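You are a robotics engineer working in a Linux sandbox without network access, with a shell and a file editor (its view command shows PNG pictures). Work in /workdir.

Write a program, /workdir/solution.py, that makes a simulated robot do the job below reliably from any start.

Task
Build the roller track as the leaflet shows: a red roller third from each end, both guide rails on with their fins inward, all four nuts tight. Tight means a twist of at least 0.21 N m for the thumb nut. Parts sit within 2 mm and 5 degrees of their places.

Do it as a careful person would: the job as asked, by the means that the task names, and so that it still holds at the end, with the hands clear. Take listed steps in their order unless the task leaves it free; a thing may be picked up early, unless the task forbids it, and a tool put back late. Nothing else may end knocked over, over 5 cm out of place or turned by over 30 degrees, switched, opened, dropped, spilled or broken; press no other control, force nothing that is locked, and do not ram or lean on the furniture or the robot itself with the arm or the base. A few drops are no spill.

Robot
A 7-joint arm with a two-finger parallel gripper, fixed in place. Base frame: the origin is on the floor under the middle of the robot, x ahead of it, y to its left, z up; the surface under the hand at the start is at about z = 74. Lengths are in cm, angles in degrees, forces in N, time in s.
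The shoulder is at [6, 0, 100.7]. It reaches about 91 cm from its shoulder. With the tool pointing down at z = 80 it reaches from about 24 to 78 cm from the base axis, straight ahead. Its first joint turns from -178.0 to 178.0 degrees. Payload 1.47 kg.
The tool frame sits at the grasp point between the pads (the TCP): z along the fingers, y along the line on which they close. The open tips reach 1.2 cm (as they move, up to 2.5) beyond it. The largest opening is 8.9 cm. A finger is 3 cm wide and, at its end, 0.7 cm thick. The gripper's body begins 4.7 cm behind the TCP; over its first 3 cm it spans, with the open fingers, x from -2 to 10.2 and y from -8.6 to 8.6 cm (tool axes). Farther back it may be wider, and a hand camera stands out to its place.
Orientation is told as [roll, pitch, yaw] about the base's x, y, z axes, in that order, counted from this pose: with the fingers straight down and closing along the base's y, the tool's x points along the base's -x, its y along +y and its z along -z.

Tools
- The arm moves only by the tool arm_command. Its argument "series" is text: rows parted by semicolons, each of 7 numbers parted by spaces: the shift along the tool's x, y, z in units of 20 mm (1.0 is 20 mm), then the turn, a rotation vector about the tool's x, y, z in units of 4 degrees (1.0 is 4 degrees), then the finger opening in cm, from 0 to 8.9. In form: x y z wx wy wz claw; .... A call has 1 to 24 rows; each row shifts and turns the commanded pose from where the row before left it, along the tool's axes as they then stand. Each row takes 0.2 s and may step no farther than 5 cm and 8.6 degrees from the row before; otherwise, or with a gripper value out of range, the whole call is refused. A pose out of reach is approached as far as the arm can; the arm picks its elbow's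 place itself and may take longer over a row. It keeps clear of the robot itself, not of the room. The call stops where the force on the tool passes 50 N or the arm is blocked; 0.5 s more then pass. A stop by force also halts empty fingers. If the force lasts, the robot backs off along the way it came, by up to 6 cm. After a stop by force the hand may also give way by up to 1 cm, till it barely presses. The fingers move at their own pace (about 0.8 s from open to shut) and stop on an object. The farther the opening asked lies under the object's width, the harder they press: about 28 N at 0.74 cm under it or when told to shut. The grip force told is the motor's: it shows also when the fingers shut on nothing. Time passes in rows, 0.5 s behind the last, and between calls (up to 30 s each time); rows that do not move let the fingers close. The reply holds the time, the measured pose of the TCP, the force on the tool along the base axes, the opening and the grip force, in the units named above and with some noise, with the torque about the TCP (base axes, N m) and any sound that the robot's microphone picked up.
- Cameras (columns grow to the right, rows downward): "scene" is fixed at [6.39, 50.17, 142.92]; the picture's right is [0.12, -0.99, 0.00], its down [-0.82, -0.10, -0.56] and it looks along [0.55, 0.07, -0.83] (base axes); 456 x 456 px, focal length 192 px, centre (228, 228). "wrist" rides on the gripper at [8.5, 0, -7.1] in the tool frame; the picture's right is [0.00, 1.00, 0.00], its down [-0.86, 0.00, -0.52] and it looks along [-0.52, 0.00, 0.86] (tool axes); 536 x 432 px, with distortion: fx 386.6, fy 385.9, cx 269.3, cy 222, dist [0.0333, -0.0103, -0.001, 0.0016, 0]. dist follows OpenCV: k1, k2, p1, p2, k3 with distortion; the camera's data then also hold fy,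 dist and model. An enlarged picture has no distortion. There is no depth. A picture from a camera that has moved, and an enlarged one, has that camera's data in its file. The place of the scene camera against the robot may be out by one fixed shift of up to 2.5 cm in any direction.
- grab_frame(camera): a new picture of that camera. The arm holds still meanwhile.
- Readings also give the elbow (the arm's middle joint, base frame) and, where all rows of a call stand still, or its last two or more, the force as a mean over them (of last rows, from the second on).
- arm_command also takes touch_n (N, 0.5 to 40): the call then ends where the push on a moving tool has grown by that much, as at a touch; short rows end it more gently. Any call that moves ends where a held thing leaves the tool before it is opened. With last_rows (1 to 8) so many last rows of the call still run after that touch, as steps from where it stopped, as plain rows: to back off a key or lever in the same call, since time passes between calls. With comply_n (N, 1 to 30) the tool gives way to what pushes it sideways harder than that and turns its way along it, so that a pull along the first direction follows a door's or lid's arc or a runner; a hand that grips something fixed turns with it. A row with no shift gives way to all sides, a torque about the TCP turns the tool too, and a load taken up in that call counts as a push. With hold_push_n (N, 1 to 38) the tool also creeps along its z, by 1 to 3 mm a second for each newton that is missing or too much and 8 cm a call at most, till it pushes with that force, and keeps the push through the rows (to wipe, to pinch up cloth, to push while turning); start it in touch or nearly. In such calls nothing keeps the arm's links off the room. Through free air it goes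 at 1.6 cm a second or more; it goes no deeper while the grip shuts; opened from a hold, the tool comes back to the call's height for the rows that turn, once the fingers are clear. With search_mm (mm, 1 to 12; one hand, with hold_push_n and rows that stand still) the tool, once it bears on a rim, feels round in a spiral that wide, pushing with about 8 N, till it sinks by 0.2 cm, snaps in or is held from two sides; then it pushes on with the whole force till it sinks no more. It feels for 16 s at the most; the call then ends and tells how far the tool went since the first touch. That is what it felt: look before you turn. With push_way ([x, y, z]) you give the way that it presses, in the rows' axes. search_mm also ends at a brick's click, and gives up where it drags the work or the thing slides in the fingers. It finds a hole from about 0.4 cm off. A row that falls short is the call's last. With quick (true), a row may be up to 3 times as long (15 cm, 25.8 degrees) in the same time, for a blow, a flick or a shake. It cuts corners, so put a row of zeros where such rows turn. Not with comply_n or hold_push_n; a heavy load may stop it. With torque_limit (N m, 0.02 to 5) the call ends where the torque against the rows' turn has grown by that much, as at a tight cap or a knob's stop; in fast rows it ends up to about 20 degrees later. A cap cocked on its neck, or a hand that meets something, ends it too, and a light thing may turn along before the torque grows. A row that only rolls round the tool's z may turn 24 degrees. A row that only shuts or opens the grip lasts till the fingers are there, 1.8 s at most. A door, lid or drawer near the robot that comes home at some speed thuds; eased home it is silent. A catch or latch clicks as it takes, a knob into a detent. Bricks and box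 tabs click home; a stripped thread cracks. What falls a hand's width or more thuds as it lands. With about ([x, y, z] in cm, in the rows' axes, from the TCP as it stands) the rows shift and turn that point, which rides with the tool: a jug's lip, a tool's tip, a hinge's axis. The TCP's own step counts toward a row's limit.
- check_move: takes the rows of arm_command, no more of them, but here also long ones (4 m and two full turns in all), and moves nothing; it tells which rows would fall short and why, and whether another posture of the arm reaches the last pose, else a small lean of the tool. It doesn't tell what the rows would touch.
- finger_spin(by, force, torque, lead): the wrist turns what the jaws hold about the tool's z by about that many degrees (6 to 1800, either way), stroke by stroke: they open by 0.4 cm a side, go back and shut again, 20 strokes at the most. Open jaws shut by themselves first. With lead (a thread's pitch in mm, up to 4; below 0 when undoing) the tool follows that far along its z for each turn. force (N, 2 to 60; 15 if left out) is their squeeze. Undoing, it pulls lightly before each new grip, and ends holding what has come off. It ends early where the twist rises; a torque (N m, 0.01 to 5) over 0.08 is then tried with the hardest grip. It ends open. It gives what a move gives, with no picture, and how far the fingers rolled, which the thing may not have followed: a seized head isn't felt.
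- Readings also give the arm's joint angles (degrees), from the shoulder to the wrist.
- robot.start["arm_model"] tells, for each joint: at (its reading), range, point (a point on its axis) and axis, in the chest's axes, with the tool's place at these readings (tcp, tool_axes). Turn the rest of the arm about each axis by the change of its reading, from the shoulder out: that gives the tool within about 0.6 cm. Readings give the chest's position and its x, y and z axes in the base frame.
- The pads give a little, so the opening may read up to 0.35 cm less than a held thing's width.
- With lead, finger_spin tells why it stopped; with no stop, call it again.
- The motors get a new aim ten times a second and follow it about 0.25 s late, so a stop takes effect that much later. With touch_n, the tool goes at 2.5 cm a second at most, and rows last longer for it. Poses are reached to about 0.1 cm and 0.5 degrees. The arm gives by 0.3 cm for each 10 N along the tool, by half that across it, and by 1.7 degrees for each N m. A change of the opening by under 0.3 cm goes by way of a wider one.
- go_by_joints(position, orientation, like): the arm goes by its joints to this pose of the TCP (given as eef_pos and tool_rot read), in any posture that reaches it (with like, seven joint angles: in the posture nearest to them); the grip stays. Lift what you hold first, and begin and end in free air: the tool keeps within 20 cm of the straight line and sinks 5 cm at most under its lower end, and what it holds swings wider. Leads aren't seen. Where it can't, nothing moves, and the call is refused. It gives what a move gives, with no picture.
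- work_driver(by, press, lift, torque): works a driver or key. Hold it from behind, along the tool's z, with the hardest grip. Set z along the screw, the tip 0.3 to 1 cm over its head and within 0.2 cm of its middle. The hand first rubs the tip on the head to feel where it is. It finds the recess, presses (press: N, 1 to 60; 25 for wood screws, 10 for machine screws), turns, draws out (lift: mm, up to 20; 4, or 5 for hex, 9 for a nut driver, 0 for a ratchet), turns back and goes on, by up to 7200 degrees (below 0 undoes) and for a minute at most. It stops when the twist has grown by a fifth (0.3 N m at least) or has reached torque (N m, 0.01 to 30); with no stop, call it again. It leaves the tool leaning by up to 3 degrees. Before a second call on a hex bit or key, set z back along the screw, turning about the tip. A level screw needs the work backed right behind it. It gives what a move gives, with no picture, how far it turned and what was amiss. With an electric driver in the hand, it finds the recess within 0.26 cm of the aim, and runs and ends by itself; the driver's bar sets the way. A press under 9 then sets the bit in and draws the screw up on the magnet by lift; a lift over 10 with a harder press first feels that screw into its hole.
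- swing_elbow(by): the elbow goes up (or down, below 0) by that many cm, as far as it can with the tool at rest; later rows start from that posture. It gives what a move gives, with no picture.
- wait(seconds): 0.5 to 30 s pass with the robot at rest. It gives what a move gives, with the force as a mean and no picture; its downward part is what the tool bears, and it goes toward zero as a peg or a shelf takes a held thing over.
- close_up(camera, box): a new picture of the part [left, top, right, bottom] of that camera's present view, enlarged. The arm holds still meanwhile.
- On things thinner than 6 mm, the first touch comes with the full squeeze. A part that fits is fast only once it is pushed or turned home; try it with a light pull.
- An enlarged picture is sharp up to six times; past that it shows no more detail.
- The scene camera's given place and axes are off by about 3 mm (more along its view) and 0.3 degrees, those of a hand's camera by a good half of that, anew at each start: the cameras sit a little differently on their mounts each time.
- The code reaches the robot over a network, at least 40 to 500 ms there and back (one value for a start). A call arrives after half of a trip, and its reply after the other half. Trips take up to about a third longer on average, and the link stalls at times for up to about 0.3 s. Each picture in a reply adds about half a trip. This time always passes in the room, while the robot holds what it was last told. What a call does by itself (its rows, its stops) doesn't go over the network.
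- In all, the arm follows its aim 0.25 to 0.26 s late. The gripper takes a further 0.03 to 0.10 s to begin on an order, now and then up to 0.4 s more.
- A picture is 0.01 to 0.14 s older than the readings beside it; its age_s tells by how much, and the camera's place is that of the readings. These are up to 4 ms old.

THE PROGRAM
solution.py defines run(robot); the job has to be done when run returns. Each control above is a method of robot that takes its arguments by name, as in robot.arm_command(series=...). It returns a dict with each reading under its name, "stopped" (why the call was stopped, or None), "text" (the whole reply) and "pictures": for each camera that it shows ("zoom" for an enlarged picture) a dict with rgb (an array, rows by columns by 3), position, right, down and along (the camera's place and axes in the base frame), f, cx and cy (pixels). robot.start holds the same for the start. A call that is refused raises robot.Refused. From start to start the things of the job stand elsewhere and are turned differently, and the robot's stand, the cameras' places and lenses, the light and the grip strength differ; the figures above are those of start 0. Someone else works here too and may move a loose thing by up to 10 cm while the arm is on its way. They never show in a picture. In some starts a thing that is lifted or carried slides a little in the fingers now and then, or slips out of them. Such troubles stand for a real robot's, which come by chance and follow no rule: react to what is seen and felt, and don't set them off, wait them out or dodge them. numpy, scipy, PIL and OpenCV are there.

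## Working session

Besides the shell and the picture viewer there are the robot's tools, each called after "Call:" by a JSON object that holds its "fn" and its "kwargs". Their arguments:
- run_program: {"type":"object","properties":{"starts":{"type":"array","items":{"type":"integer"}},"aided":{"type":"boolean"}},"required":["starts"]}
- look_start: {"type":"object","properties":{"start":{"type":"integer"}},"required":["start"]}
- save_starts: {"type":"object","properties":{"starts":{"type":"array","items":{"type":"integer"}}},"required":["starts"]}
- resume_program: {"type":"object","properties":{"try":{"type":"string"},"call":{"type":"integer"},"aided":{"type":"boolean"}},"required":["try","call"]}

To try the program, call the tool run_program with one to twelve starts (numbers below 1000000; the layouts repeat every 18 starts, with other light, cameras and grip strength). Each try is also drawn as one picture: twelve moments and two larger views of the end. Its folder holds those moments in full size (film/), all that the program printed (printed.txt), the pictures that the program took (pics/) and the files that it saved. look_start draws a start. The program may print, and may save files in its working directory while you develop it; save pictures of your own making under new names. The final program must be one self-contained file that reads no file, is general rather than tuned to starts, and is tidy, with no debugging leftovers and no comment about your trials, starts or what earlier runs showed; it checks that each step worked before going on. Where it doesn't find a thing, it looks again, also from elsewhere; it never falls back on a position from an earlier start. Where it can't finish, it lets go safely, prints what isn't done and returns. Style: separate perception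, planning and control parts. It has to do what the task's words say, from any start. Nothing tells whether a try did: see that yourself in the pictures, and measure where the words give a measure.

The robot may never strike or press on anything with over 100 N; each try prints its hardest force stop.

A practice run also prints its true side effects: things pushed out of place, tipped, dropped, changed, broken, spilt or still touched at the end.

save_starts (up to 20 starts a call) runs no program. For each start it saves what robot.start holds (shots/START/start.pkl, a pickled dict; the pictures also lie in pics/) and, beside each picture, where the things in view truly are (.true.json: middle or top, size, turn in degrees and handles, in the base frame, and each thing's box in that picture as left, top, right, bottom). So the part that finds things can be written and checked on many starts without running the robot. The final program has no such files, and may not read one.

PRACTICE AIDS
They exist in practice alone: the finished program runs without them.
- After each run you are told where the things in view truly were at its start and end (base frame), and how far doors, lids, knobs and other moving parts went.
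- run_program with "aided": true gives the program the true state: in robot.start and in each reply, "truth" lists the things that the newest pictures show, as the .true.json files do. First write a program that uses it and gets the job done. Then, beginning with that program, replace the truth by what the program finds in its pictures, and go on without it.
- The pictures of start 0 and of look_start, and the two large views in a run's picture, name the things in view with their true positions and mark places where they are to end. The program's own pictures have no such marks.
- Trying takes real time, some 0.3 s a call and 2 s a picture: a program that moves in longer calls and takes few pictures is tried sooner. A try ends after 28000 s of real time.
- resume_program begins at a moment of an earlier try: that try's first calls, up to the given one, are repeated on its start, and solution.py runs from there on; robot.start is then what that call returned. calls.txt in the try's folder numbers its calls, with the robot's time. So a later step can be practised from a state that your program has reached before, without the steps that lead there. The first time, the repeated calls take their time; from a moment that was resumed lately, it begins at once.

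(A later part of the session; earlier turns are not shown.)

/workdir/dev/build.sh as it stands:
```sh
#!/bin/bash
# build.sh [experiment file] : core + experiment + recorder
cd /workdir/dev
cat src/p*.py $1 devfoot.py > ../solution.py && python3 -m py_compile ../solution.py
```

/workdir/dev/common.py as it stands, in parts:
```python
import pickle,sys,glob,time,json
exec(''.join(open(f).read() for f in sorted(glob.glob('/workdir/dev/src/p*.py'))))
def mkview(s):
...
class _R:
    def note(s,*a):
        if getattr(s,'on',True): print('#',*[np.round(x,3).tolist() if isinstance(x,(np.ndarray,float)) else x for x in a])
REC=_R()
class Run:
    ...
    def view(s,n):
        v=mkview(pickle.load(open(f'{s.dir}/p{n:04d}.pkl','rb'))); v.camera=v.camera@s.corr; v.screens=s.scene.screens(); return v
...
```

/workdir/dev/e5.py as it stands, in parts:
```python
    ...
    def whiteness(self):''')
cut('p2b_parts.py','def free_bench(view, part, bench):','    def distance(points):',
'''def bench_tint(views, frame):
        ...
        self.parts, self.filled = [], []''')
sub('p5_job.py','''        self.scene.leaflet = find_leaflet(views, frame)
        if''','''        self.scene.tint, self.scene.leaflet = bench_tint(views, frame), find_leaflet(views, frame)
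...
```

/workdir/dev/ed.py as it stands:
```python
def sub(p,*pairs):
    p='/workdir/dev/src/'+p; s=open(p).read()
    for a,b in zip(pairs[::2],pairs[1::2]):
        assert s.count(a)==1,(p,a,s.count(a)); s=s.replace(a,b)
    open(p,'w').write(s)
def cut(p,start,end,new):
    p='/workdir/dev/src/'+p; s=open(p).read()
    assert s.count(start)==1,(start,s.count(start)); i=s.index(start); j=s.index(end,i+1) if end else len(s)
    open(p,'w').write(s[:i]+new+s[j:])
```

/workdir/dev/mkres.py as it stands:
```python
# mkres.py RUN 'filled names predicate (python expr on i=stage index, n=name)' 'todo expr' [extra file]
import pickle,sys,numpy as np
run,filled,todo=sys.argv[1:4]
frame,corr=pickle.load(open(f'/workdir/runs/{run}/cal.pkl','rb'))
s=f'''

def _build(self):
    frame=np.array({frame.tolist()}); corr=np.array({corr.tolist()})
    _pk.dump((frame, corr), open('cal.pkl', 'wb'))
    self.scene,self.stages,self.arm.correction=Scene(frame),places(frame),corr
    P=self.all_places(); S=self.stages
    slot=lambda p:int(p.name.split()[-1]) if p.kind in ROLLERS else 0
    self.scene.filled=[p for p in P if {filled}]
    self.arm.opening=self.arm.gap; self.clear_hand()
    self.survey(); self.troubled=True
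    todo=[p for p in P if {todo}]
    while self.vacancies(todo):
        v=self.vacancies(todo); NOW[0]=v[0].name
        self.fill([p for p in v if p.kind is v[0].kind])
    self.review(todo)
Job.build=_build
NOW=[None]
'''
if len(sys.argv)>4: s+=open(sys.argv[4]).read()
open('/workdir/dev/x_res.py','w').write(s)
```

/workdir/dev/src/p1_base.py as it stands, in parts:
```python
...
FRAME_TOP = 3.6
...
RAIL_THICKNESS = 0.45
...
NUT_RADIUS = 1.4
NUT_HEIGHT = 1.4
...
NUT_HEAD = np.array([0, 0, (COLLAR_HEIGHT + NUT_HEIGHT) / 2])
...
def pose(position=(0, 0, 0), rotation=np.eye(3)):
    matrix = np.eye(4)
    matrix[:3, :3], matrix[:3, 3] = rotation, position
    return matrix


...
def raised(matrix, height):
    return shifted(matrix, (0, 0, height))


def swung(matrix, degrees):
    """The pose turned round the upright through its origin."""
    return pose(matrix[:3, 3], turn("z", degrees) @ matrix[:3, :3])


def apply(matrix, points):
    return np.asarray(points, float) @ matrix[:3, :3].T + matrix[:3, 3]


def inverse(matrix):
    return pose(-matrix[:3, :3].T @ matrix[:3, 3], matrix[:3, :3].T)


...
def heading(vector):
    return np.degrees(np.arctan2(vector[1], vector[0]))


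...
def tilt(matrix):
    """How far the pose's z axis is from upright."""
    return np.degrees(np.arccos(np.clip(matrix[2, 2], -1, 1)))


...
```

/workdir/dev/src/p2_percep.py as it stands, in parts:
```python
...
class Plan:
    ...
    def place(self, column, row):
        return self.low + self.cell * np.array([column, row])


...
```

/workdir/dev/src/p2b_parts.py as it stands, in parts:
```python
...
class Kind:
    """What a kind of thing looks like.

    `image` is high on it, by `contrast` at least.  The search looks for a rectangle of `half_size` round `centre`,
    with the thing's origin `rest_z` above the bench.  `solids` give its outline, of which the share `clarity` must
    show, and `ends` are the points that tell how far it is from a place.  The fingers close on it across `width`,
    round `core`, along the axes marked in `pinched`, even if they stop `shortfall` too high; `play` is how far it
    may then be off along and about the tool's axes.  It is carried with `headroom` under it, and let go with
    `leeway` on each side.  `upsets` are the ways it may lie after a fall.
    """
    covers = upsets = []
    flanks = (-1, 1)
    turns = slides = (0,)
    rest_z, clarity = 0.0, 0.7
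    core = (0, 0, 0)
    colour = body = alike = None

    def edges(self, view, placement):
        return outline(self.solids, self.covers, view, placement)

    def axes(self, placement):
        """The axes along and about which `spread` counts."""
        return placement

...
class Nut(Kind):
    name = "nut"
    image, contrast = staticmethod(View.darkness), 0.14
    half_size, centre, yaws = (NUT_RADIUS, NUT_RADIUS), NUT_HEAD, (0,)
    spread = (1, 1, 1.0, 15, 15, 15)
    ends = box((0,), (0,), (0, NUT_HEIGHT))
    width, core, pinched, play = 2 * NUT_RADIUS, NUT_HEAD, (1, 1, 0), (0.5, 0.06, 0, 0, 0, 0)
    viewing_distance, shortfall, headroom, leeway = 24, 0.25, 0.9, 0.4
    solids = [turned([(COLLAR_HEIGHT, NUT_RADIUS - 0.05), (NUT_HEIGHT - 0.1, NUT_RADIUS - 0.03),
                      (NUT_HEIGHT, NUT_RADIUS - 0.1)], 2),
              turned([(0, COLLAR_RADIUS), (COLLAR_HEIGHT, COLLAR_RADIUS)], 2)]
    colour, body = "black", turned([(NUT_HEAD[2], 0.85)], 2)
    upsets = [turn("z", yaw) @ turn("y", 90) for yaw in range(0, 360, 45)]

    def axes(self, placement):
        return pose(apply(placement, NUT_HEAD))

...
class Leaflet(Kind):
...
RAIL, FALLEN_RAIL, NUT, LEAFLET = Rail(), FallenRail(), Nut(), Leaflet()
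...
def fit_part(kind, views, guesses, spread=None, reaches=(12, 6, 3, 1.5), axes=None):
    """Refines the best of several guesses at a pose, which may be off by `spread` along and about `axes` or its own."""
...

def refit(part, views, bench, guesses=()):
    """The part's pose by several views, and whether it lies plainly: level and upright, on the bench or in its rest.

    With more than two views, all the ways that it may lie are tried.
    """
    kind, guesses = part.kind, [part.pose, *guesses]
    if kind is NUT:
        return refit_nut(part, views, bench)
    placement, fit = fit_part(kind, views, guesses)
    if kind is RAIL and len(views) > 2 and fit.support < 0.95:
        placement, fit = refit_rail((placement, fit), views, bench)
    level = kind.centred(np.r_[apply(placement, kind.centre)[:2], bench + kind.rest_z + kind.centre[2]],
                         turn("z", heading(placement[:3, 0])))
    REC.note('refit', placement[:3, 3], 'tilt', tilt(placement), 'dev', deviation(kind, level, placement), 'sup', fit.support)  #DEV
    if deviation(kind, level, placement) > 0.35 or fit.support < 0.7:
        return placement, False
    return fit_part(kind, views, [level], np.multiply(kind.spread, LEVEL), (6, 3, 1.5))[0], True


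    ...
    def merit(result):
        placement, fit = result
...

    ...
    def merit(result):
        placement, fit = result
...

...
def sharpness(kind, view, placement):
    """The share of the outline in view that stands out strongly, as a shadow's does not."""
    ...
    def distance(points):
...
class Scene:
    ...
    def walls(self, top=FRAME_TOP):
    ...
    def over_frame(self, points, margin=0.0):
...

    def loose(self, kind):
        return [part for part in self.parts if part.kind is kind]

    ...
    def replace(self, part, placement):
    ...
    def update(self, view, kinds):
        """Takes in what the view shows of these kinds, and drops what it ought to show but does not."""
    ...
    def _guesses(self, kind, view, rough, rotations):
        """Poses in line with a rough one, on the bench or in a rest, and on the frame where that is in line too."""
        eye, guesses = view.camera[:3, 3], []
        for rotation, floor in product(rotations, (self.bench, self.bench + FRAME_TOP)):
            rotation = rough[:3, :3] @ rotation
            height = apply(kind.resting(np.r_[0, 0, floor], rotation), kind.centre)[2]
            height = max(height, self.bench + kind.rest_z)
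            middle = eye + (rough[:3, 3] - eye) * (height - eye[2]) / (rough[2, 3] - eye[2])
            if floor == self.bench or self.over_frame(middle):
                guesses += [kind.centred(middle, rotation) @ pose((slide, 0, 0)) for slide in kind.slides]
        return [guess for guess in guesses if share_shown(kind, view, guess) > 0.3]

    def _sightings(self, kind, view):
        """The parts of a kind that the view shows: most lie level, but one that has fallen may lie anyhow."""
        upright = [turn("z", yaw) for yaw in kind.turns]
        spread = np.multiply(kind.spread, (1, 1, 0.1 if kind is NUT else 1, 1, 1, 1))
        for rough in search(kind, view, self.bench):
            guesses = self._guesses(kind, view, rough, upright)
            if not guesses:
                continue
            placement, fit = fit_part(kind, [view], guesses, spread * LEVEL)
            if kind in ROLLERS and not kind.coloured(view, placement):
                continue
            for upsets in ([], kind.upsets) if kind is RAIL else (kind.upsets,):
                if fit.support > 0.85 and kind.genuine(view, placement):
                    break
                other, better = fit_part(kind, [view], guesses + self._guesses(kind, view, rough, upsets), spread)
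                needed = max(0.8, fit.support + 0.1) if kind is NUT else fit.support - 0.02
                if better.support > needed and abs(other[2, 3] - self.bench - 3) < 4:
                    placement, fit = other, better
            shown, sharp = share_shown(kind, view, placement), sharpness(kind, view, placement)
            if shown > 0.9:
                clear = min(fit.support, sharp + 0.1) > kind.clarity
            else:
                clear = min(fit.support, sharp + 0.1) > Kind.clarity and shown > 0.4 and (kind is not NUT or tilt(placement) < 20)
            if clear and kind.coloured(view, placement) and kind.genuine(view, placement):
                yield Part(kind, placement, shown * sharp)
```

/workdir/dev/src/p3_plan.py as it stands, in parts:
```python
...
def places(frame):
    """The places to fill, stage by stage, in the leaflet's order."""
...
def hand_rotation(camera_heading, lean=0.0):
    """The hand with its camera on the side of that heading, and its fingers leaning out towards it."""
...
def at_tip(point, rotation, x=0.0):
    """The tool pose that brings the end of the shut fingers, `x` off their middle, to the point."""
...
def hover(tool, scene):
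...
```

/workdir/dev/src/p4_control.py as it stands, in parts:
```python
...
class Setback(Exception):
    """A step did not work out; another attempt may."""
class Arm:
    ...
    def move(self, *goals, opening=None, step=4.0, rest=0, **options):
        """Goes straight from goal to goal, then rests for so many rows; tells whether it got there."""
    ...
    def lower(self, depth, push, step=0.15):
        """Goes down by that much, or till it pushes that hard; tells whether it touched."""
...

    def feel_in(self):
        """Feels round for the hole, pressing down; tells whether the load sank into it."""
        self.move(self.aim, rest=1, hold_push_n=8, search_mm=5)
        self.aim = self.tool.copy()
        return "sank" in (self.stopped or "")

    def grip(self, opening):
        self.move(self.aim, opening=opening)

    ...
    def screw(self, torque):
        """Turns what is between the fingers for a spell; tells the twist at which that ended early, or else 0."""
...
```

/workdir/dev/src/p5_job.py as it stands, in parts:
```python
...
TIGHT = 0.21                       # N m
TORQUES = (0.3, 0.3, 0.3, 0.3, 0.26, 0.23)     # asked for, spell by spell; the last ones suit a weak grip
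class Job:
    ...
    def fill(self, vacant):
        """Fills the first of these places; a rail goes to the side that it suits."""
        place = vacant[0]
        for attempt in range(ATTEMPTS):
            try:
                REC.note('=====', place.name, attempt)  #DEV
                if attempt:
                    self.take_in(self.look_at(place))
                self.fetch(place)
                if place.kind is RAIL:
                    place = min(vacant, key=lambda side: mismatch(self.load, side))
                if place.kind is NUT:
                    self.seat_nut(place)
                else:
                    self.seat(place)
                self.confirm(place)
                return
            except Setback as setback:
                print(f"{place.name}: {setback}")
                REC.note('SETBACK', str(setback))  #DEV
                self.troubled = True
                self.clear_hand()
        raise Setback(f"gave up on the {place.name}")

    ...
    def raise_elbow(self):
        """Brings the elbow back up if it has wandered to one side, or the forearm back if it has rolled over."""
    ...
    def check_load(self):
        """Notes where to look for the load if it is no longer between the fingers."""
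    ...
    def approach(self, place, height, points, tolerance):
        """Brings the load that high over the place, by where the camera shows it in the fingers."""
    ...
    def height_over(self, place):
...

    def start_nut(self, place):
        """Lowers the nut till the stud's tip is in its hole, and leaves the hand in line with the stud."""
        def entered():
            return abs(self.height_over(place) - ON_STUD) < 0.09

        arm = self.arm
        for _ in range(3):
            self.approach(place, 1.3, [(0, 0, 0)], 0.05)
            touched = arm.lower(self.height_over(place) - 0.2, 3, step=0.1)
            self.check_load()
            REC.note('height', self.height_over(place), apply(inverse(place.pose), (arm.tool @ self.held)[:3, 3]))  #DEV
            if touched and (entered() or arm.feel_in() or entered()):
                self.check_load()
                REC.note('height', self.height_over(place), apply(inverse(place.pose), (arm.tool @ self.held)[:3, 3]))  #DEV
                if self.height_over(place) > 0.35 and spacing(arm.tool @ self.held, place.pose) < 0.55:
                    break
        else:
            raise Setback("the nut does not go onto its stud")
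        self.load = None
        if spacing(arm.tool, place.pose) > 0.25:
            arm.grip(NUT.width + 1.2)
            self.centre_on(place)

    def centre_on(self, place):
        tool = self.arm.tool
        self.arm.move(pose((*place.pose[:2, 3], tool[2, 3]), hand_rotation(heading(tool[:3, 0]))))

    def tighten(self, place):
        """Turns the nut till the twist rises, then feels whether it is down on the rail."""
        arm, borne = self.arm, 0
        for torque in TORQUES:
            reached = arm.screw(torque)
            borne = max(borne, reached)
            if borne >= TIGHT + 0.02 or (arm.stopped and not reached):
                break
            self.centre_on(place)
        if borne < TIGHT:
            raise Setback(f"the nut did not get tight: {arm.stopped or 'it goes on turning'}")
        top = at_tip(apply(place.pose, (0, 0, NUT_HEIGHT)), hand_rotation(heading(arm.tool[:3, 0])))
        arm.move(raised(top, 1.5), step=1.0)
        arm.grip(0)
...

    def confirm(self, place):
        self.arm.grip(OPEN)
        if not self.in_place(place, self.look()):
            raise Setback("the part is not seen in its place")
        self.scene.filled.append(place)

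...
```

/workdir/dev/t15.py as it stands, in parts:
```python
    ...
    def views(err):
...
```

```bash
cd /workdir/dev; cat > e6.py <<'E'
exec(open('ed.py').read())
sub('p2b_parts.py', '''            if floor == self.bench or self.over_frame(middle):
''', '''            if not self.in_wall(middle) if floor == self.bench else self.over_frame(middle, 1.0):
''',
'''    def loose(self, kind):
''', '''    def in_wall(self, point):
        return any(wall.distance(point) < 0 for wall in self.walls())

    def loose(self, kind):
''')
cut('p4_control.py', '    def feel_in(self):', '    def grip(self', '''    def wring(self, held, degrees, push):
        """Turns the load round its upright while pressing it down."""
        load, shares = self.aim @ held, np.linspace(0, 1, int(abs(degrees) / 7.5) + 2)[1:]
        self.move(*(swung(load, share * degrees) @ inverse(held) for share in shares), hold_push_n=push)
        self.aim = self.tool.copy()

    def tug(self):
        """Pulls the load up lightly; tells whether something holds it back."""
        return not self.move(raised(self.aim, 0.7), step=0.1, touch_n=6)

''')
cut('p5_job.py', '    def start_nut(self, place):', '    def confirm(self', '''    def start_nut(self, place):
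        """Turns the nut onto its stud till a light pull shows that the thread has caught, and lets go of it."""
        arm = self.arm
        for _ in range(4):
            self.approach(place, 1.3, [(0, 0, 0)], 0.05)
            touched = arm.lower(self.height_over(place) - 0.2, 3, step=0.1)
            self.check_load()
            REC.note('height', self.height_over(place), apply(inverse(place.pose), (arm.tool @ self.held)[:3, 3]))  #DEV
            if touched:
                arm.wring(self.held, -130, 3)
                caught = arm.tug()
                self.check_load()
                REC.note('caught', caught, self.height_over(place), apply(inverse(place.pose), (arm.tool @ self.held)[:3, 3]))  #DEV
                if caught:
                    self.load = None
                    arm.grip(NUT.width + 1.2)
                    return self.centre_on(place)
        raise Setback("the nut does not go onto its stud")

    def centre_on(self, place):
        """Brings the open fingers in line with the stud, and the wrist back to the middle of its range."""
        tool, wound = self.arm.tool, self.arm.joints[6]
        spot, way = (*place.pose[:2, 3], tool[2, 3]), heading(tool[:3, 0])
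        self.arm.move(*(pose(spot, hand_rotation(way + share * wound)) for share in (0, 0.5, 1)))

    def tighten(self, place):
        """Turns the nut till the twist rises, then feels whether it is down on the rail."""
        arm, borne = self.arm, 0
        for torque in TORQUES:
            reached, trouble = arm.screw(torque), arm.stopped
            borne = max(borne, reached)
            if borne >= TIGHT + 0.02 or (trouble and not reached):
                break
            self.centre_on(place)
        arm.move(raised(arm.aim, 2.5), step=1.0)
        self.centre_on(place)
        if borne < TIGHT:
            raise Setback(f"the nut did not get tight: {trouble or 'it goes on turning'}")
        top = at_tip(apply(place.pose, (0, 0, NUT_HEIGHT)), arm.aim[:3, :3])
        arm.move(raised(top, 1.5), step=1.0)
        arm.grip(0)
        touched = arm.lower(2.0, 3)
        excess = arm.tool[2, 3] - top[2, 3]
        REC.note('nut top', excess, touched)  #DEV
        arm.move(hover(arm.aim, self.scene), step=1.5)
        if not touched or excess > 0.25:
            raise Setback("the nut is not down on the rail")

''')
sub('p5_job.py', '''                if attempt:
                    self.take_in''', '''                if attempt:
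                    self.raise_elbow()
                    self.take_in''')
E
python3 e6.py; python3 t29.py | head -40
```

```text
[13.55113605  7.65679826  5.50824729]
447
   [13.6  8.3  5. ] [64.8 31.  79. ] 87 -5 0.93 65 1.0 0.62 True True
   [13.6  8.3  5. ] [65.4 31.3 79. ] 94 30 0.89 62 1.0 0.4 False True
   [13.6  8.3  5. ] [64.7 31.4 79. ] 80 93 0.81 55 1.0 0.33 True True
   [13.6  8.3  5. ] [64.2 31.3 79. ] 91 128 0.97 69 1.0 0.94 True True
   [13.6  8.3  5. ] [64.6 31.2 79. ] 94 -175 0.96 66 1.0 0.45 True True
   [13.6  8.3  5. ] [65.1 31.1 79. ] 92 -142 0.94 67 1.0 0.41 False True
   [13.6  8.3  5. ] [64.7 31.  79. ] 72 -85 0.91 61 1.0 0.51 True True
   [13.6  8.3  5. ] [64.6 31.1 79. ] 87 -57 0.79 56 1.0 0.41 True True
455
   [13.5  8.3  5. ] [64.7 31.3 79. ] 81 3 0.85 57 1.0 0.49 True True
   [13.5  8.3  5. ] [65.2 31.6 79. ] 93 33 0.83 60 1.0 0.49 True True
   [13.5  8.3  5. ] [64.7 31.1 79. ] 72 92 0.77 49 1.0 0.46 True True
   [13.5  8.3  5. ] [64.2 31.3 79. ] 93 128 0.96 67 1.0 0.85 True True
   [13.5  8.3  5. ] [64.4 31.6 79. ] 82 -179 0.99 70 1.0 0.56 True True
   [13.5  8.3  5. ] [65.2 31.  79. ] 90 -139 0.94 65 1.0 0.49 False True
   [13.5  8.3  5. ] [64.8 30.9 79. ] 70 -84 0.9 61 1.0 0.51 True True
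   [13.5  8.3  5. ] [65.1 31.3 79. ] 87 -51 0.67 47 1.0 0.47 True True
469
   [13.6  8.5  5. ] [64.6 31.4 79. ] 83 3 0.9 62 1.0 0.51 True True
   [13.6  8.5  5. ] [65.1 31.6 79. ] 93 35 0.87 62 1.0 0.49 True True
   [13.6  8.5  5. ] [65.2 31.8 79. ] 93 81 0.7 49 1.0 0.24 True True
   [13.6  8.5  5. ] [65.  31.4 79. ] 111 123 0.83 57 1.0 0.32 True True
   [13.6  8.5  5. ] [64.4 31.6 79. ] 86 -180 0.95 69 1.0 0.62 True True
   [13.6  8.5  5. ] [65.2 31.  79. ] 90 -138 0.93 65 1.0 0.46 False True
   [13.6  8.5  5. ] [65. 31. 79.] 73 -97 0.83 58 1.0 0.34 True True
   [13.6  8.5  5. ] [65.1 31.2 79. ] 86 -54 0.66 47 1.0 0.45 True True
475
   [13.5  8.   1.4] [64.5 30.8 75.4] 88 -3 0.85 17 0.32 0.79 True False
   [13.6  8.5  5. ] [64.8 31.1 79. ] 88 -4 0.87 61 1.0 0.53 True True
   [13.5  8.   1.4] [64.9 31.  75.4] 82 38 0.96 25 0.44 0.62 True False
   [13.6  8.5  5. ] [65.1 31.6 79. ] 95 35 0.84 59 1.0 0.44 True True
   [13.5  8.   1.4] [64.2 31.2 75.4] 71 73 0.85 17 0.33 0.42 True False
   [13.6  8.5  5. ] [65.2 31.4 79. ] 78 93 0.79 54 1.0 0.28 True True
   [13.5  8.   1.4] [64.  31.3 75.4] 86 156 0.81 22 0.47 0.41 True False
   [13.6  8.5  5. ] [65.  31.4 79. ] 111 127 0.75 51 1.0 0.28 True True
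   [13.5  8.   1.4] [64.4 30.9 75.4] 84 175 0.96 25 0.45 0.59 True False
   [13.6  8.5  5. ] [64.3 31.5 79. ] 72 -174 0.97 70 1.0 0.56 True True
   [13.5  8.   1.4] [64.7 30.8 75.4] 97 -138 0.91 29 0.5 0.43 False False
```

```bash
cd /workdir/dev; for f in t_false.py t_find.py t_nut.py; do echo "== $f"; cat $f; done; nproc
```

```text
== t_false.py
from common import *
K={k.name:k for k in (RED_ROLLER,BLACK_ROLLER,RAIL,NUT)}
nm={'red roller':'brake roller','black roller':'roller','rail':'guide rail','nut':'thumb nut'}
ims=[]
for i in range(18):
    f,l,parts=pickle.load(open(f'survey/scene{i}.pkl','rb')); V=survey(i); az=bearing(f[:3,3]); V.sort(key=lambda v:abs(bearing(v.tool[:3,3])-az))
    for n,p,s in parts:
        k=K[n]; T=np.array([t['centre'] for t in truth(i) if t['name']==nm[n]]); c=apply(p,k.centre)
        if np.linalg.norm(T[:,:2]-c[:2],axis=1).min()>1.5 or (k is NUT and tilt(p)>10):
            v=min(V[:3],key=lambda v:abs(share_shown(k,v,p)-s)-.001*fit_part(k,[v],[p],np.multiply(k.spread,.01),(2,))[1].support*300)
            im=overlay(v,k,p,2); u,w=(v.project(c[None])[0]*2).astype(int)
            im=cv2.copyMakeBorder(im,300,300,300,300,0)[w+150:w+450,u+150:u+450].copy(); cv2.putText(im,f'{i} {n} {s:.1f} t{tilt(p):.0f}',(3,18),0,.6,(0,0,255),2); ims.append(im)
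tile(ims,5)
== t_find.py
from common import *
F=pickle.load(open('frames.pkl','rb'))
for i in eval(sys.argv[1]):
    out=[]
    for v in survey(i):
        t0=time.time()
        r=max((fit_frame([v],c,[4,2,1.5]) for c in frame_candidates([v],2)),key=lambda r:r[2].support)
        sh=v.shows(apply(r[0],FRAME_EDGES.points)).mean()
        out.append(f'az{bearing(v.tool[:3,3]):.0f}: s{r[2].support:.2f} sh{sh:.2f} d{spacing(r[0],F[i]):.1f}')
    print(i,f'b{bearing(F[i][:3,3]):.0f} r{spacing(F[i],pose(SHOULDER)):.0f}',*out,round(time.time()-t0,1),flush=True)
== t_nut.py
from common import *
import re,ast
REC.on=False
def centred(kind,point,rotation): return pose(point-rotation@kind.centre,rotation)
def pairs(run):
    L=open(f'../runs/{run}/log.txt').read().split('\n'); g=[]; kind=None
    for l in L:
        if ' grab_frame' in l: g.append(int(l.split()[0]))
        if l.startswith('# ====='): kind='nut' in l
        if l.startswith('# refit') and kind: yield g[-2:],np.array(ast.literal_eval(l[8:l.index(']')+1]))
def hole(view,p):
    face=NUT.face(view,p)
    if face is None: return 0
    rim, middle = (view.values(view.brightness(), apply(p, turned([(face, r) for r in radii], 2))) for radii in ((0.5,0.6), (0.1, 0.2,0.27)))
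    return np.mean(rim)-np.mean(middle)
for run in sys.argv[1:]:
    R=Run(run)
    for ns,p in pairs(run):
        V=[R.view(n) for n in ns]; out=[]; t0=time.time()
        for name,rots in (('U',[np.eye(3)]),('I',NUT.upsets[:1]),('E',NUT.upsets[1:])):
            G=[centred(NUT,p+NUT_HEAD,r) for r in rots]
            P,f=fit_part(NUT,V,G,(1,1,1,.01,.01,0) if name!='E' else None)
            z=min(apply(P,s)[:,2].min() for s in NUT.solids)-R.scene.bench
            out.append(f'{name} {f.support:.2f} z{z:5.2f} t{tilt(P):4.0f} h{hole(V[1],P):5.2f}')
        P,f=fit_part(NUT,V,[pose(p)]); 
        print(run,ns,*out,f'free {f.support:.2f} t{tilt(P):.0f}',round(time.time()-t0,1),sep=' | ')
2
```

```bash
cd /workdir/dev; cat > e7.py <<'E'
exec(open('ed.py').read())
sub('p2b_parts.py', '''    rest_z, clarity = 0.0, 0.7
''', '''    rest_z, perch_z, clarity = 0.0, FRAME_TOP, 0.7
''',
'''    with the thing's origin `rest_z` above the bench.  `solids` give its outline, of which the share `clarity` must
    show, and `ends` are the points that tell how far it is from a place.  The fingers close on it across `width`,
    round `core`, along the axes marked in `pinched`, even if they stop `shortfall` too high; `play` is how far it
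    may then be off along and about the tool's axes.  It is carried with `headroom` under it, and let go with
    `leeway` on each side.  `upsets` are the ways it may lie after a fall.
''', '''    with the thing's origin `rest_z` above the bench.  `solids` give its outline, of which the share `clarity` must
    show, and `ends` are the points that tell how far it is from a place.  The fingers close on it across `width`,
    round `core`, along the axes marked in `pinched`, even if they stop `shortfall` too high; `play` is how far it
    may then be off along and about the tool's axes.  It is carried with `headroom` under it, and let go with
    `leeway` on each side.  `upsets` are the ways it may lie after a fall; on the frame it then rests at `perch_z`.
''',
'''    half_size, centre, yaws = (NUT_RADIUS, NUT_RADIUS), NUT_HEAD, (0,)
''', '''    half_size, centre, yaws = (NUT_RADIUS, NUT_RADIUS), NUT_HEAD, (0,)
    perch_z = FRAME_TOP + RAIL_THICKNESS / 2
''',
'''(self.bench, self.bench + FRAME_TOP)):''', '''(self.bench, self.bench + kind.perch_z)):''',
'''                other, better = fit_part(kind, [view], guesses + self._guesses(kind, view, rough, upsets), spread)
''', '''                fitter = sharpest_fit if kind is NUT else fit_part
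                other, better = fitter(kind, [view], guesses + self._guesses(kind, view, rough, upsets), spread)
''',
'''def refit(part, views, bench, guesses=()):
''', '''def sharpest_fit(kind, views, guesses, spread):
    """As fit_part, for a thing so small that the edges of shadows may pass for its own."""
    return max((fit_part(kind, views, [guess], spread) for guess in guesses),
               key=lambda result: result[1].merit() * (0.5 + sharpness(kind, views[-1], result[0])))


def refit(part, views, bench, guesses=()):
''')
E
python3 e7.py
cat > t30.py <<'E'
import sys,os
SRC=sys.argv[1]
src=open('common.py').read().replace('/workdir/dev/src/','/workdir/dev/'+SRC+'/')
exec(src)
REC.on=False
out={}
for run in sys.argv[2:]:
    R=Run(run); sc=R.scene; P=[p for s in places(R.frame) for p in s]
    L=open(R.dir+'/log.txt').read().split('\n'); cur=None; done=[]; views=[]
    for i,l in enumerate(L):
        if l.startswith('# ====='):
            name=' '.join(l.split()[2:-1])
            if cur and cur!=name: done.append(cur)
            cur=name
        if ' grab_frame' in l and cur and 'nut' in cur:
            nxt=L[i+1] if i+1<len(L) else ''
            if not nxt.startswith(('# held','# check')): views.append((int(l.split()[0]),list(done)))
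    for n,done in views:
        v=R.view(n); sc.parts=[]; sc.filled=[p for p in P if p.kind is not NUT or p.name in done]
        sc.update(v,[NUT])
        print(run,n,[(apply(inverse(R.frame),apply(p.pose,NUT_HEAD)).round(1).tolist(),round(tilt(p.pose)),round(float(p.sureness),2)) for p in sc.parts],flush=True)
E
RUNS="027_start115 027_start116 027_start119 025_start101 027_start110 027_start118"
(time python3 t30.py src $RUNS > o0.txt) 2>&1 | grep real & python3 t30.py src_bak7 $RUNS > o1.txt; wait; wc -l o0.txt; diff o1.txt o0.txt | cut -c1-220 | head -120
```

```text
real	5m22.643s
196 o0.txt
17,18c17,18
< 027_start115 447 []
< 027_start115 449 []
---
> 027_start115 447 [([13.9, 8.0, 5.2], 89, 0.61)]
> 027_start115 449 [([13.5, 7.9, 5.2], 89, 1.0)]
20,21c20,21
< 027_start115 453 [([13.2, 8.0, 5.0], 92, 1.0)]
< 027_start115 455 []
---
> 027_start115 453 [([13.3, 7.9, 5.2], 91, 1.0)]
> 027_start115 455 [([13.3, 7.7, 5.2], 94, 0.86)]
23c23
< 027_start115 459 []
---
> 027_start115 459 [([-0.8, -4.5, 5.2], 79, 0.61), ([-3.9, -4.4, 5.2], 88, 0.77)]
26,28c26,28
< 027_start115 465 []
< 027_start115 467 [([13.3, 7.8, 5.0], 91, 1.0)]
< 027_start115 469 []
---
> 027_start115 465 [([-11.6, -4.6, 1.4], 70, 0.63), ([-18.8, -1.1, 1.4], 77, 0.62), ([-21.9, -0.5, 1.4], 95, 0.65)]
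> 027_start115 467 [([13.3, 7.8, 5.2], 91, 1.0), ([11.9, 4.2, 5.2], 92, 0.77)]
> 027_start115 469 [([13.2, 8.0, 5.2], 85, 0.62)]
30c30
< 027_start115 473 [([13.5, 7.9, 5.0], 88, 1.0)]
---
> 027_start115 473 [([13.4, 7.8, 5.2], 88, 1.0)]
32,33c32,33
< 027_start115 477 []
< 027_start115 479 []
---
> 027_start115 477 [([13.3, 7.7, 5.2], 91, 0.96)]
> 027_start115 479 [([13.5, 7.9, 5.2], 117, 1.0), ([11.2, 4.2, 5.2], 77, 0.72)]
35c35
< 027_start115 483 [([13.2, 7.9, 5.0], 92, 0.95)]
---
> 027_start115 483 [([13.3, 7.8, 5.2], 92, 0.97)]
38c38
< 027_start115 489 []
---
> 027_start115 489 [([-1.6, -4.6, 5.2], 86, 0.63), ([-4.0, -4.4, 5.2], 87, 0.74)]
41,42c41,42
< 027_start115 495 []
< 027_start115 497 [([13.3, 7.8, 5.0], 92, 1.0)]
---
> 027_start115 495 [([-11.9, -3.8, 5.2], 99, 0.7)]
> 027_start115 497 [([13.3, 7.8, 5.2], 91, 1.0), ([12.2, 4.4, 5.2], 95, 0.67)]
45c45
< 027_start115 503 [([13.5, 7.9, 5.0], 88, 1.0)]
---
> 027_start115 503 [([13.5, 7.8, 5.2], 88, 1.0)]
47,48c47,48
< 027_start115 507 []
< 027_start115 509 []
---
> 027_start115 507 [([13.3, 7.7, 5.2], 91, 0.94)]
> 027_start115 509 [([13.5, 7.9, 5.2], 118, 1.0)]
50c50
< 027_start115 513 [([13.2, 8.0, 5.0], 93, 1.0)]
---
> 027_start115 513 [([13.3, 7.9, 5.2], 93, 0.97)]
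53c53
< 027_start115 519 []
---
> 027_start115 519 [([-4.0, -4.4, 5.2], 87, 0.76)]
57,59c57,59
< 027_start115 527 []
< 027_start115 529 [([13.3, 7.8, 5.0], 92, 1.0)]
< 027_start115 531 []
---
> 027_start115 527 [([-12.0, -3.9, 5.2], 98, 0.73), ([-27.9, 0.6, 1.4], 95, 0.68)]
> 027_start115 529 [([13.3, 7.8, 5.2], 91, 1.0), ([11.8, 4.2, 5.2], 89, 0.79)]
> 027_start115 531 [([13.4, 7.7, 5.2], 95, 0.93)]
61c61
< 027_start115 535 [([13.6, 7.9, 5.0], 88, 1.0)]
---
> 027_start115 535 [([13.5, 7.9, 5.2], 88, 1.0)]
64c64
< 027_start115 541 []
---
> 027_start115 541 [([13.5, 7.9, 5.2], 117, 1.0)]
66c66
< 027_start115 545 [([13.2, 8.0, 5.0], 92, 0.95)]
---
> 027_start115 545 [([13.3, 7.9, 5.2], 92, 1.0)]
69c69
< 027_start115 551 []
---
> 027_start115 551 [([-0.9, -4.6, 5.2], 96, 0.64), ([-3.9, -4.4, 5.2], 89, 0.73)]
72,73c72,73
< 027_start115 557 []
< 027_start115 559 []
---
> 027_start115 557 [([-31.2, 1.1, 1.4], 95, 0.71), ([-11.9, -3.8, 5.2], 95, 0.65), ([-18.1, -1.2, 1.4], 94, 0.66)]
> 027_start115 559 [([13.3, 7.8, 5.2], 92, 1.0), ([11.9, 4.4, 5.2], 85, 0.64)]
75,77c75,77
< 027_start115 563 []
< 027_start115 565 []
< 027_start115 569 []
---
> 027_start115 563 [([13.5, 7.9, 5.2], 88, 1.0)]
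> 027_start115 565 [([13.8, 8.0, 5.2], 90, 0.64)]
> 027_start115 569 [([13.5, 7.9, 5.2], 89, 1.0)]
79,80c79,80
< 027_start115 573 [([13.2, 8.0, 5.0], 93, 0.97)]
< 027_start115 575 []
---
> 027_start115 573 [([13.3, 7.9, 5.2], 92, 1.0)]
> 027_start115 575 [([13.2, 7.8, 5.2], 98, 0.65)]
85,87c85,87
< 027_start115 585 []
< 027_start115 587 [([13.3, 7.8, 5.0], 92, 1.0)]
< 027_start115 589 []
---
> 027_start115 585 [([-12.0, -3.9, 5.2], 99, 0.73)]
> 027_start115 587 [([13.3, 7.8, 5.2], 91, 1.0), ([11.8, 4.1, 5.2], 91, 0.82)]
> 027_start115 589 [([13.3, 7.7, 5.2], 95, 0.92)]
89c89
< 027_start115 593 [([13.6, 7.9, 5.0], 88, 1.0)]
```

```bash
cd /workdir/dev; diff o1.txt o0.txt | grep -v start115 | grep '^[<>]' | cut -c1-250 | head -30; grep -lE "refit.*nut \[\((8|9|10)[0-9]," ../runs/*/log.txt | xargs grep -cE "refit.*nut \[\((8|9|10)[0-9],"
```

```text
< 025_start101 307 [([14.5, -7.4, 4.6], 0, 1.0)]
< 025_start101 309 [([14.5, -7.4, 4.6], 0, 1.0)]
< 025_start101 311 [([14.4, -7.3, 4.9], 11, 0.82)]
< 025_start101 313 [([14.4, -7.3, 4.8], 13, 0.81)]
< 025_start101 316 [([14.6, -7.3, 4.9], 5, 0.87)]
< 025_start101 326 [([14.5, -7.4, 4.6], 0, 1.0)]
< 025_start101 328 [([14.5, -7.4, 4.6], 0, 1.0)]
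< 025_start101 330 [([14.4, -7.3, 4.9], 9, 0.83)]
< 025_start101 332 [([14.4, -7.3, 4.8], 14, 0.79)]
< 025_start101 335 [([14.5, -7.3, 4.9], 4, 0.88)]
< 025_start101 345 [([14.5, -7.4, 4.6], 0, 1.0)]
< 025_start101 349 [([14.4, -7.4, 4.6], 0, 1.0)]
< 025_start101 351 [([14.4, -7.3, 4.9], 10, 0.89)]
< 025_start101 353 [([14.4, -7.3, 4.8], 12, 0.79)]
< 025_start101 356 [([14.6, -7.3, 4.9], 5, 0.87)]
< 025_start101 367 [([14.5, -7.4, 4.6], 0, 1.0)]
< 025_start101 371 [([14.5, -7.4, 4.6], 0, 1.0)]
< 025_start101 373 [([14.4, -7.3, 4.9], 9, 0.83)]
< 025_start101 375 [([14.4, -7.3, 4.8], 12, 0.82)]
< 025_start101 378 [([14.5, -7.3, 4.9], 5, 0.89)]
< 025_start101 388 [([14.5, -7.4, 4.6], 0, 1.0)]
< 025_start101 392 [([14.5, -7.4, 4.6], 0, 1.0)]
< 025_start101 394 [([14.4, -7.3, 4.8], 13, 0.85)]
< 025_start101 396 [([14.4, -7.3, 4.8], 13, 0.81)]
< 025_start101 399 [([14.6, -7.3, 4.9], 6, 0.9)]
< 025_start101 409 [([14.5, -7.4, 4.6], 0, 1.0)]
< 025_start101 413 [([14.5, -7.4, 4.6], 0, 1.0)]
< 025_start101 415 [([14.4, -7.3, 4.8], 9, 0.83)]
< 025_start101 417 [([14.4, -7.3, 4.8], 12, 0.8)]
< 025_start101 420 [([14.5, -7.3, 4.9], 5, 0.88)]
../runs/017_start3/log.txt:6
../runs/021_start20/log.txt:3
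../runs/021_start39/log.txt:1
```

```bash
cd /workdir/dev; cat > e8.py <<'E'
exec(open('ed.py').read())
sub('p2b_parts.py', '''            if shown > 0.9:
                clear = min(fit.support, sharp + 0.1) > kind.clarity
            else:
                clear = min(fit.support, sharp + 0.1) > Kind.clarity and shown > 0.4 and (kind is not NUT or tilt(placement) < 20)
''', '''            if kind is NUT and tilt(placement) > 20:
                clear = shown > 0.9 and sharp > (0.84 if self.over_frame(placement[:3, 3], 1.0) else 0.72)
            else:
                clear = shown > 0.4 and min(fit.support, sharp + 0.1) > (kind if shown > 0.9 else Kind).clarity
''')
E
python3 e8.py
RUNS="017_start3 021_start20 021_start39"
python3 t30.py src $RUNS > o0.txt & python3 t30.py src_bak7 $RUNS > o1.txt; wait; wc -l o0.txt; diff o1.txt o0.txt | grep '^[<>]' | sort -k2,2 -k3,3n -s | cut -c1-200 | head -90
```

```text
174 o0.txt
< 017_start3 131 [([-11.6, 14.9, 1.3], 89, 0.99)]
> 017_start3 131 [([-11.6, 14.9, 1.4], 90, 0.99)]
< 017_start3 133 [([-11.6, 14.9, 1.4], 90, 1.0)]
> 017_start3 133 [([-11.6, 14.9, 1.4], 91, 1.0)]
< 017_start3 138 [([-11.6, 14.9, 1.4], 89, 0.99)]
> 017_start3 138 [([-11.5, 14.9, 1.4], 89, 0.99)]
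< 017_start3 150 [([-12.0, 15.0, 1.3], 89, 0.99)]
> 017_start3 150 [([-12.0, 15.0, 1.4], 89, 1.0)]
< 017_start3 152 [([-12.0, 14.9, 1.4], 89, 0.81), ([-0.7, 38.0, 1.5], 24, 0.79), ([1.4, 38.1, 1.0], 20, 0.79)]
> 017_start3 152 [([-12.0, 14.9, 1.4], 89, 0.81), ([1.4, 38.1, 1.0], 20, 0.79)]
< 017_start3 155 [([-11.9, 15.0, 1.4], 90, 0.98)]
> 017_start3 155 [([-11.9, 15.0, 1.4], 91, 0.99)]
< 017_start3 234 [([16.9, 16.7, 1.0], 0, 0.62), ([31.2, 10.1, 1.0], 0, 0.79)]
> 017_start3 234 [([31.2, 10.1, 1.0], 0, 0.79)]
< 017_start3 252 [([16.4, 17.0, 1.0], 0, 0.96), ([9.3, 15.1, 1.3], 91, 1.0)]
> 017_start3 252 [([16.4, 17.0, 1.0], 0, 0.96), ([9.3, 15.1, 1.4], 91, 1.0)]
< 017_start3 260 [([16.4, 17.0, 1.0], 0, 1.0), ([9.3, 15.1, 1.4], 89, 1.0)]
> 017_start3 260 [([16.4, 17.0, 1.0], 0, 1.0), ([9.3, 15.1, 1.4], 88, 1.0)]
< 017_start3 297 [([16.4, 17.0, 1.0], 0, 0.76), ([14.7, 13.0, 1.0], 0, 0.67)]
> 017_start3 297 [([16.4, 17.1, 1.3], 48, 0.77), ([14.7, 13.0, 1.0], 0, 0.67)]
< 017_start3 334 [([-29.8, 5.6, 1.3], 64, 0.83)]
> 017_start3 334 [([-29.8, 5.7, 1.4], 108, 0.87)]
< 017_start3 378 [([-7.9, 22.6, 1.0], 0, 1.0), ([-18.2, 13.7, 1.3], 89, 1.0)]
> 017_start3 378 [([-7.9, 22.6, 1.0], 0, 1.0), ([-18.2, 13.8, 1.4], 89, 1.0)]
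< 017_start3 400 [([-18.1, 13.7, 1.4], 91, 0.9), ([-11.8, 15.0, 1.3], 89, 1.0)]
> 017_start3 400 [([-18.1, 13.7, 1.4], 91, 0.91), ([-11.8, 15.0, 1.4], 89, 0.99)]
< 017_start3 402 [([-11.8, 15.0, 1.4], 89, 0.88), ([-18.2, 13.7, 1.4], 89, 1.0), ([0.3, 39.9, 1.1], 16, 0.8), ([1.9, 39.0, 1.0], 18, 0.82)]
> 017_start3 402 [([-11.8, 15.0, 1.4], 89, 0.87), ([-18.2, 13.7, 1.4], 89, 1.0), ([0.3, 39.9, 1.1], 16, 0.8), ([1.9, 39.0, 1.0], 18, 0.82)]
< 017_start3 405 [([-11.7, 15.0, 1.4], 91, 0.99), ([-18.1, 13.7, 1.4], 91, 0.92)]
> 017_start3 405 [([-11.8, 15.0, 1.4], 91, 0.99), ([-18.1, 13.8, 1.4], 87, 0.94)]
< 017_start3 408 [([-11.8, 15.0, 1.4], 89, 1.0)]
> 017_start3 408 [([-11.7, 15.0, 1.4], 89, 1.0), ([-18.1, 13.7, 1.4], 92, 0.97)]
< 017_start3 410 [([-18.2, 13.7, 1.3], 90, 1.0), ([-11.8, 15.0, 1.3], 89, 1.0)]
> 017_start3 410 [([-18.2, 13.7, 1.4], 90, 1.0), ([-11.8, 15.0, 1.4], 89, 0.98)]
< 017_start3 428 [([-18.2, 13.7, 1.4], 89, 0.97)]
> 017_start3 428 [([-18.2, 13.7, 1.4], 89, 0.99)]
< 017_start3 444 [([-8.5, 12.7, 1.0], 0, 1.0), ([-18.1, 13.8, 1.3], 94, 1.0)]
> 017_start3 444 [([-8.5, 12.7, 1.0], 0, 1.0), ([-18.1, 13.8, 1.4], 90, 1.0)]
< 017_start3 446 [([-8.4, 12.8, 1.0], 0, 1.0), ([-18.1, 13.7, 1.4], 91, 0.9)]
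> 017_start3 446 [([-8.4, 12.8, 1.0], 0, 1.0), ([-18.1, 13.7, 1.4], 91, 0.91)]
< 017_start3 465 [([-9.0, 15.0, 1.0], 0, 1.0), ([-18.1, 13.7, 1.4], 92, 0.86)]
> 017_start3 465 [([-9.0, 15.0, 1.0], 0, 1.0), ([-18.1, 13.7, 1.4], 91, 0.84)]
< 017_start3 486 [([-18.3, 13.6, 1.0], 43, 0.86), ([-8.7, 14.9, 1.3], 89, 0.97)]
> 017_start3 486 [([-18.2, 13.7, 1.4], 91, 0.85), ([-8.7, 14.9, 1.4], 81, 1.0)]
< 017_start3 491 [([-8.6, 15.0, 1.4], 91, 0.98), ([-18.1, 13.7, 1.4], 90, 0.95)]
> 017_start3 491 [([-8.7, 15.0, 1.4], 91, 0.99), ([-18.1, 13.7, 1.4], 91, 0.94)]
< 017_start3 494 [([-8.7, 15.0, 1.5], 89, 1.0)]
> 017_start3 494 [([-8.7, 15.0, 1.4], 89, 1.0)]
< 017_start3 527 [([-18.2, 13.7, 1.4], 88, 0.99)]
> 017_start3 527 [([-18.1, 13.7, 1.4], 91, 1.0)]
< 017_start3 604 [([14.9, 7.5, 4.6], 0, 1.0)]
> 017_start3 604 [([14.8, 7.4, 4.8], 0, 1.0)]
< 021_start20 435 [([17.8, 13.8, 1.4], 89, 0.96)]
> 021_start20 435 [([17.8, 13.9, 1.4], 90, 1.0)]
< 021_start20 439 [([17.8, 13.9, 1.4], 88, 0.99)]
> 021_start20 439 [([17.8, 13.9, 1.4], 88, 0.98)]
< 021_start20 454 [([17.7, 13.3, 1.4], 89, 0.97)]
> 021_start20 454 [([17.7, 13.3, 1.4], 89, 1.0)]
< 021_start20 458 [([17.7, 13.4, 1.4], 88, 0.97)]
> 021_start20 458 [([17.7, 13.4, 1.4], 88, 0.96)]
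< 021_start20 461 [([17.7, 13.4, 1.5], 91, 0.98)]
> 021_start20 461 [([17.7, 13.4, 1.4], 91, 0.99)]
< 021_start20 590 [([17.7, 13.9, 1.4], 104, 0.69)]
> 021_start20 590 [([17.8, 13.7, 1.4], 90, 1.0)]
< 021_start20 592 [([17.8, 13.7, 1.4], 91, 0.99)]
> 021_start20 592 [([17.8, 13.7, 1.4], 91, 1.0)]
< 021_start20 594 [([17.8, 13.7, 1.4], 89, 1.0)]
> 021_start20 594 [([17.8, 13.7, 1.3], 89, 0.99)]
< 021_start20 597 [([17.8, 13.7, 1.5], 91, 0.99)]
> 021_start20 597 [([17.8, 13.7, 1.4], 91, 0.97)]
< 021_start39 566 [([-17.5, 13.4, 1.3], 89, 1.0)]
> 021_start39 566 [([-17.5, 13.4, 1.4], 90, 1.0)]
< 021_start39 568 [([-17.5, 13.5, 1.4], 89, 1.0), ([-1.6, 35.6, 1.0], 34, 0.84)]
> 021_start39 568 [([-17.5, 13.5, 1.4], 88, 1.0), ([-1.6, 35.6, 1.0], 34, 0.84)]
< 021_start39 570 [([-17.5, 13.5, 1.5], 91, 1.0)]
> 021_start39 570 [([-17.5, 13.5, 1.4], 91, 1.0)]
```

```bash
cd /workdir/dev; python3 mkres.py 027_start115 'p.name!="far right nut"' 'p.name=="far right nut"' && ./build.sh x_res.py; grep -n "^447 \|^448 " ../runs/027_start115/calls.txt | cut -c1-150
```

```text
447:447 1311.5 s grab_frame
448:448 1315.8 s arm_command
```

Call:
{"fn": "resume_program", "kwargs": {"try": "027_start115", "call": 447}}

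```text
start 115: the program ran to its end; ended at 2026 s after 274 calls; force stops 0; side effects: none; picture: runs/029_start115/film.png
truly, at the start (base frame, cm): roller middle [22.3, 54.3, 75.6], turned -56.0 degrees; roller middle [24.2, 51.6, 75.6], turned -56.0 degrees; brake roller middle [29.8, 43.4, 75.6], turned -56.0 degrees; roller middle [26.0, 48.8, 75.6], turned -56.0 degrees; roller middle [27.9, 46.1, 75.6], turned -56.0 degrees; roller middle [63.3, 15.3, 75.6], turned -45.0 degrees; roller middle [65.5, 13.0, 75.6], turned -45.0 degrees; brake roller middle [60.9, 17.6, 75.6], turned -45.0 degrees; roller middle [67.9, 10.7, 75.6], turned -45.0 degrees; roller middle [70.3, 8.3, 75.6], turned -45.0 degrees; guide rail middle [54.6, 43.9, 75.1], turned -46.0 degrees; guide rail middle [63.4, 43.9, 75.1], turned 131.0 degrees; thumb nut middle [38.4, 57.9, 74.7], turned -35.0 degrees; thumb nut middle [47.1, 67.1, 74.7], turned 119.0 degrees; thumb nut middle [72.3, 23.9, 74.7], turned -154.0 degrees; thumb nut middle [73.9, 1.6, 74.7], turned 45.0 degrees
truly, at the end (base frame, cm): roller middle [41.1, 43.5, 76.8], turned -45.0 degrees; roller middle [42.9, 41.6, 76.8], turned -45.0 degrees; brake roller middle [44.7, 39.9, 76.8], turned -45.0 degrees; roller middle [46.6, 38.0, 76.8], turned -45.0 degrees; roller middle [48.5, 36.1, 76.8], turned -45.0 degrees; roller middle [52.1, 32.4, 76.8], turned -45.0 degrees; roller middle [50.3, 34.4, 76.8], turned -45.0 degrees; brake roller middle [53.9, 30.7, 76.8], turned -45.0 degrees; roller middle [55.8, 28.8, 76.8], turned -45.0 degrees; roller middle [57.6, 26.9, 76.8], turned -45.0 degrees; guide rail middle [54.4, 40.2, 78.7], turned -45.0 degrees; guide rail middle [44.4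, 30.4, 78.7], turned 135.0 degrees; thumb nut middle [33.9, 40.3, 78.8], turned -70.0 degrees; thumb nut middle [44.3, 50.6, 78.8], turned 159.0 degrees; thumb nut middle [64.8, 30.1, 78.8], turned -70.0 degrees; thumb nut middle [54.4, 19.8, 78.8], turned 35.0 degrees
far right nut: there is no free spot for the nut
far right nut: there is no free spot for the nut
far right nut: there is no free spot for the nut
far right nut: could not get hold of the part
far right nut: the fingers did not close on the part
The roller track is built.
```

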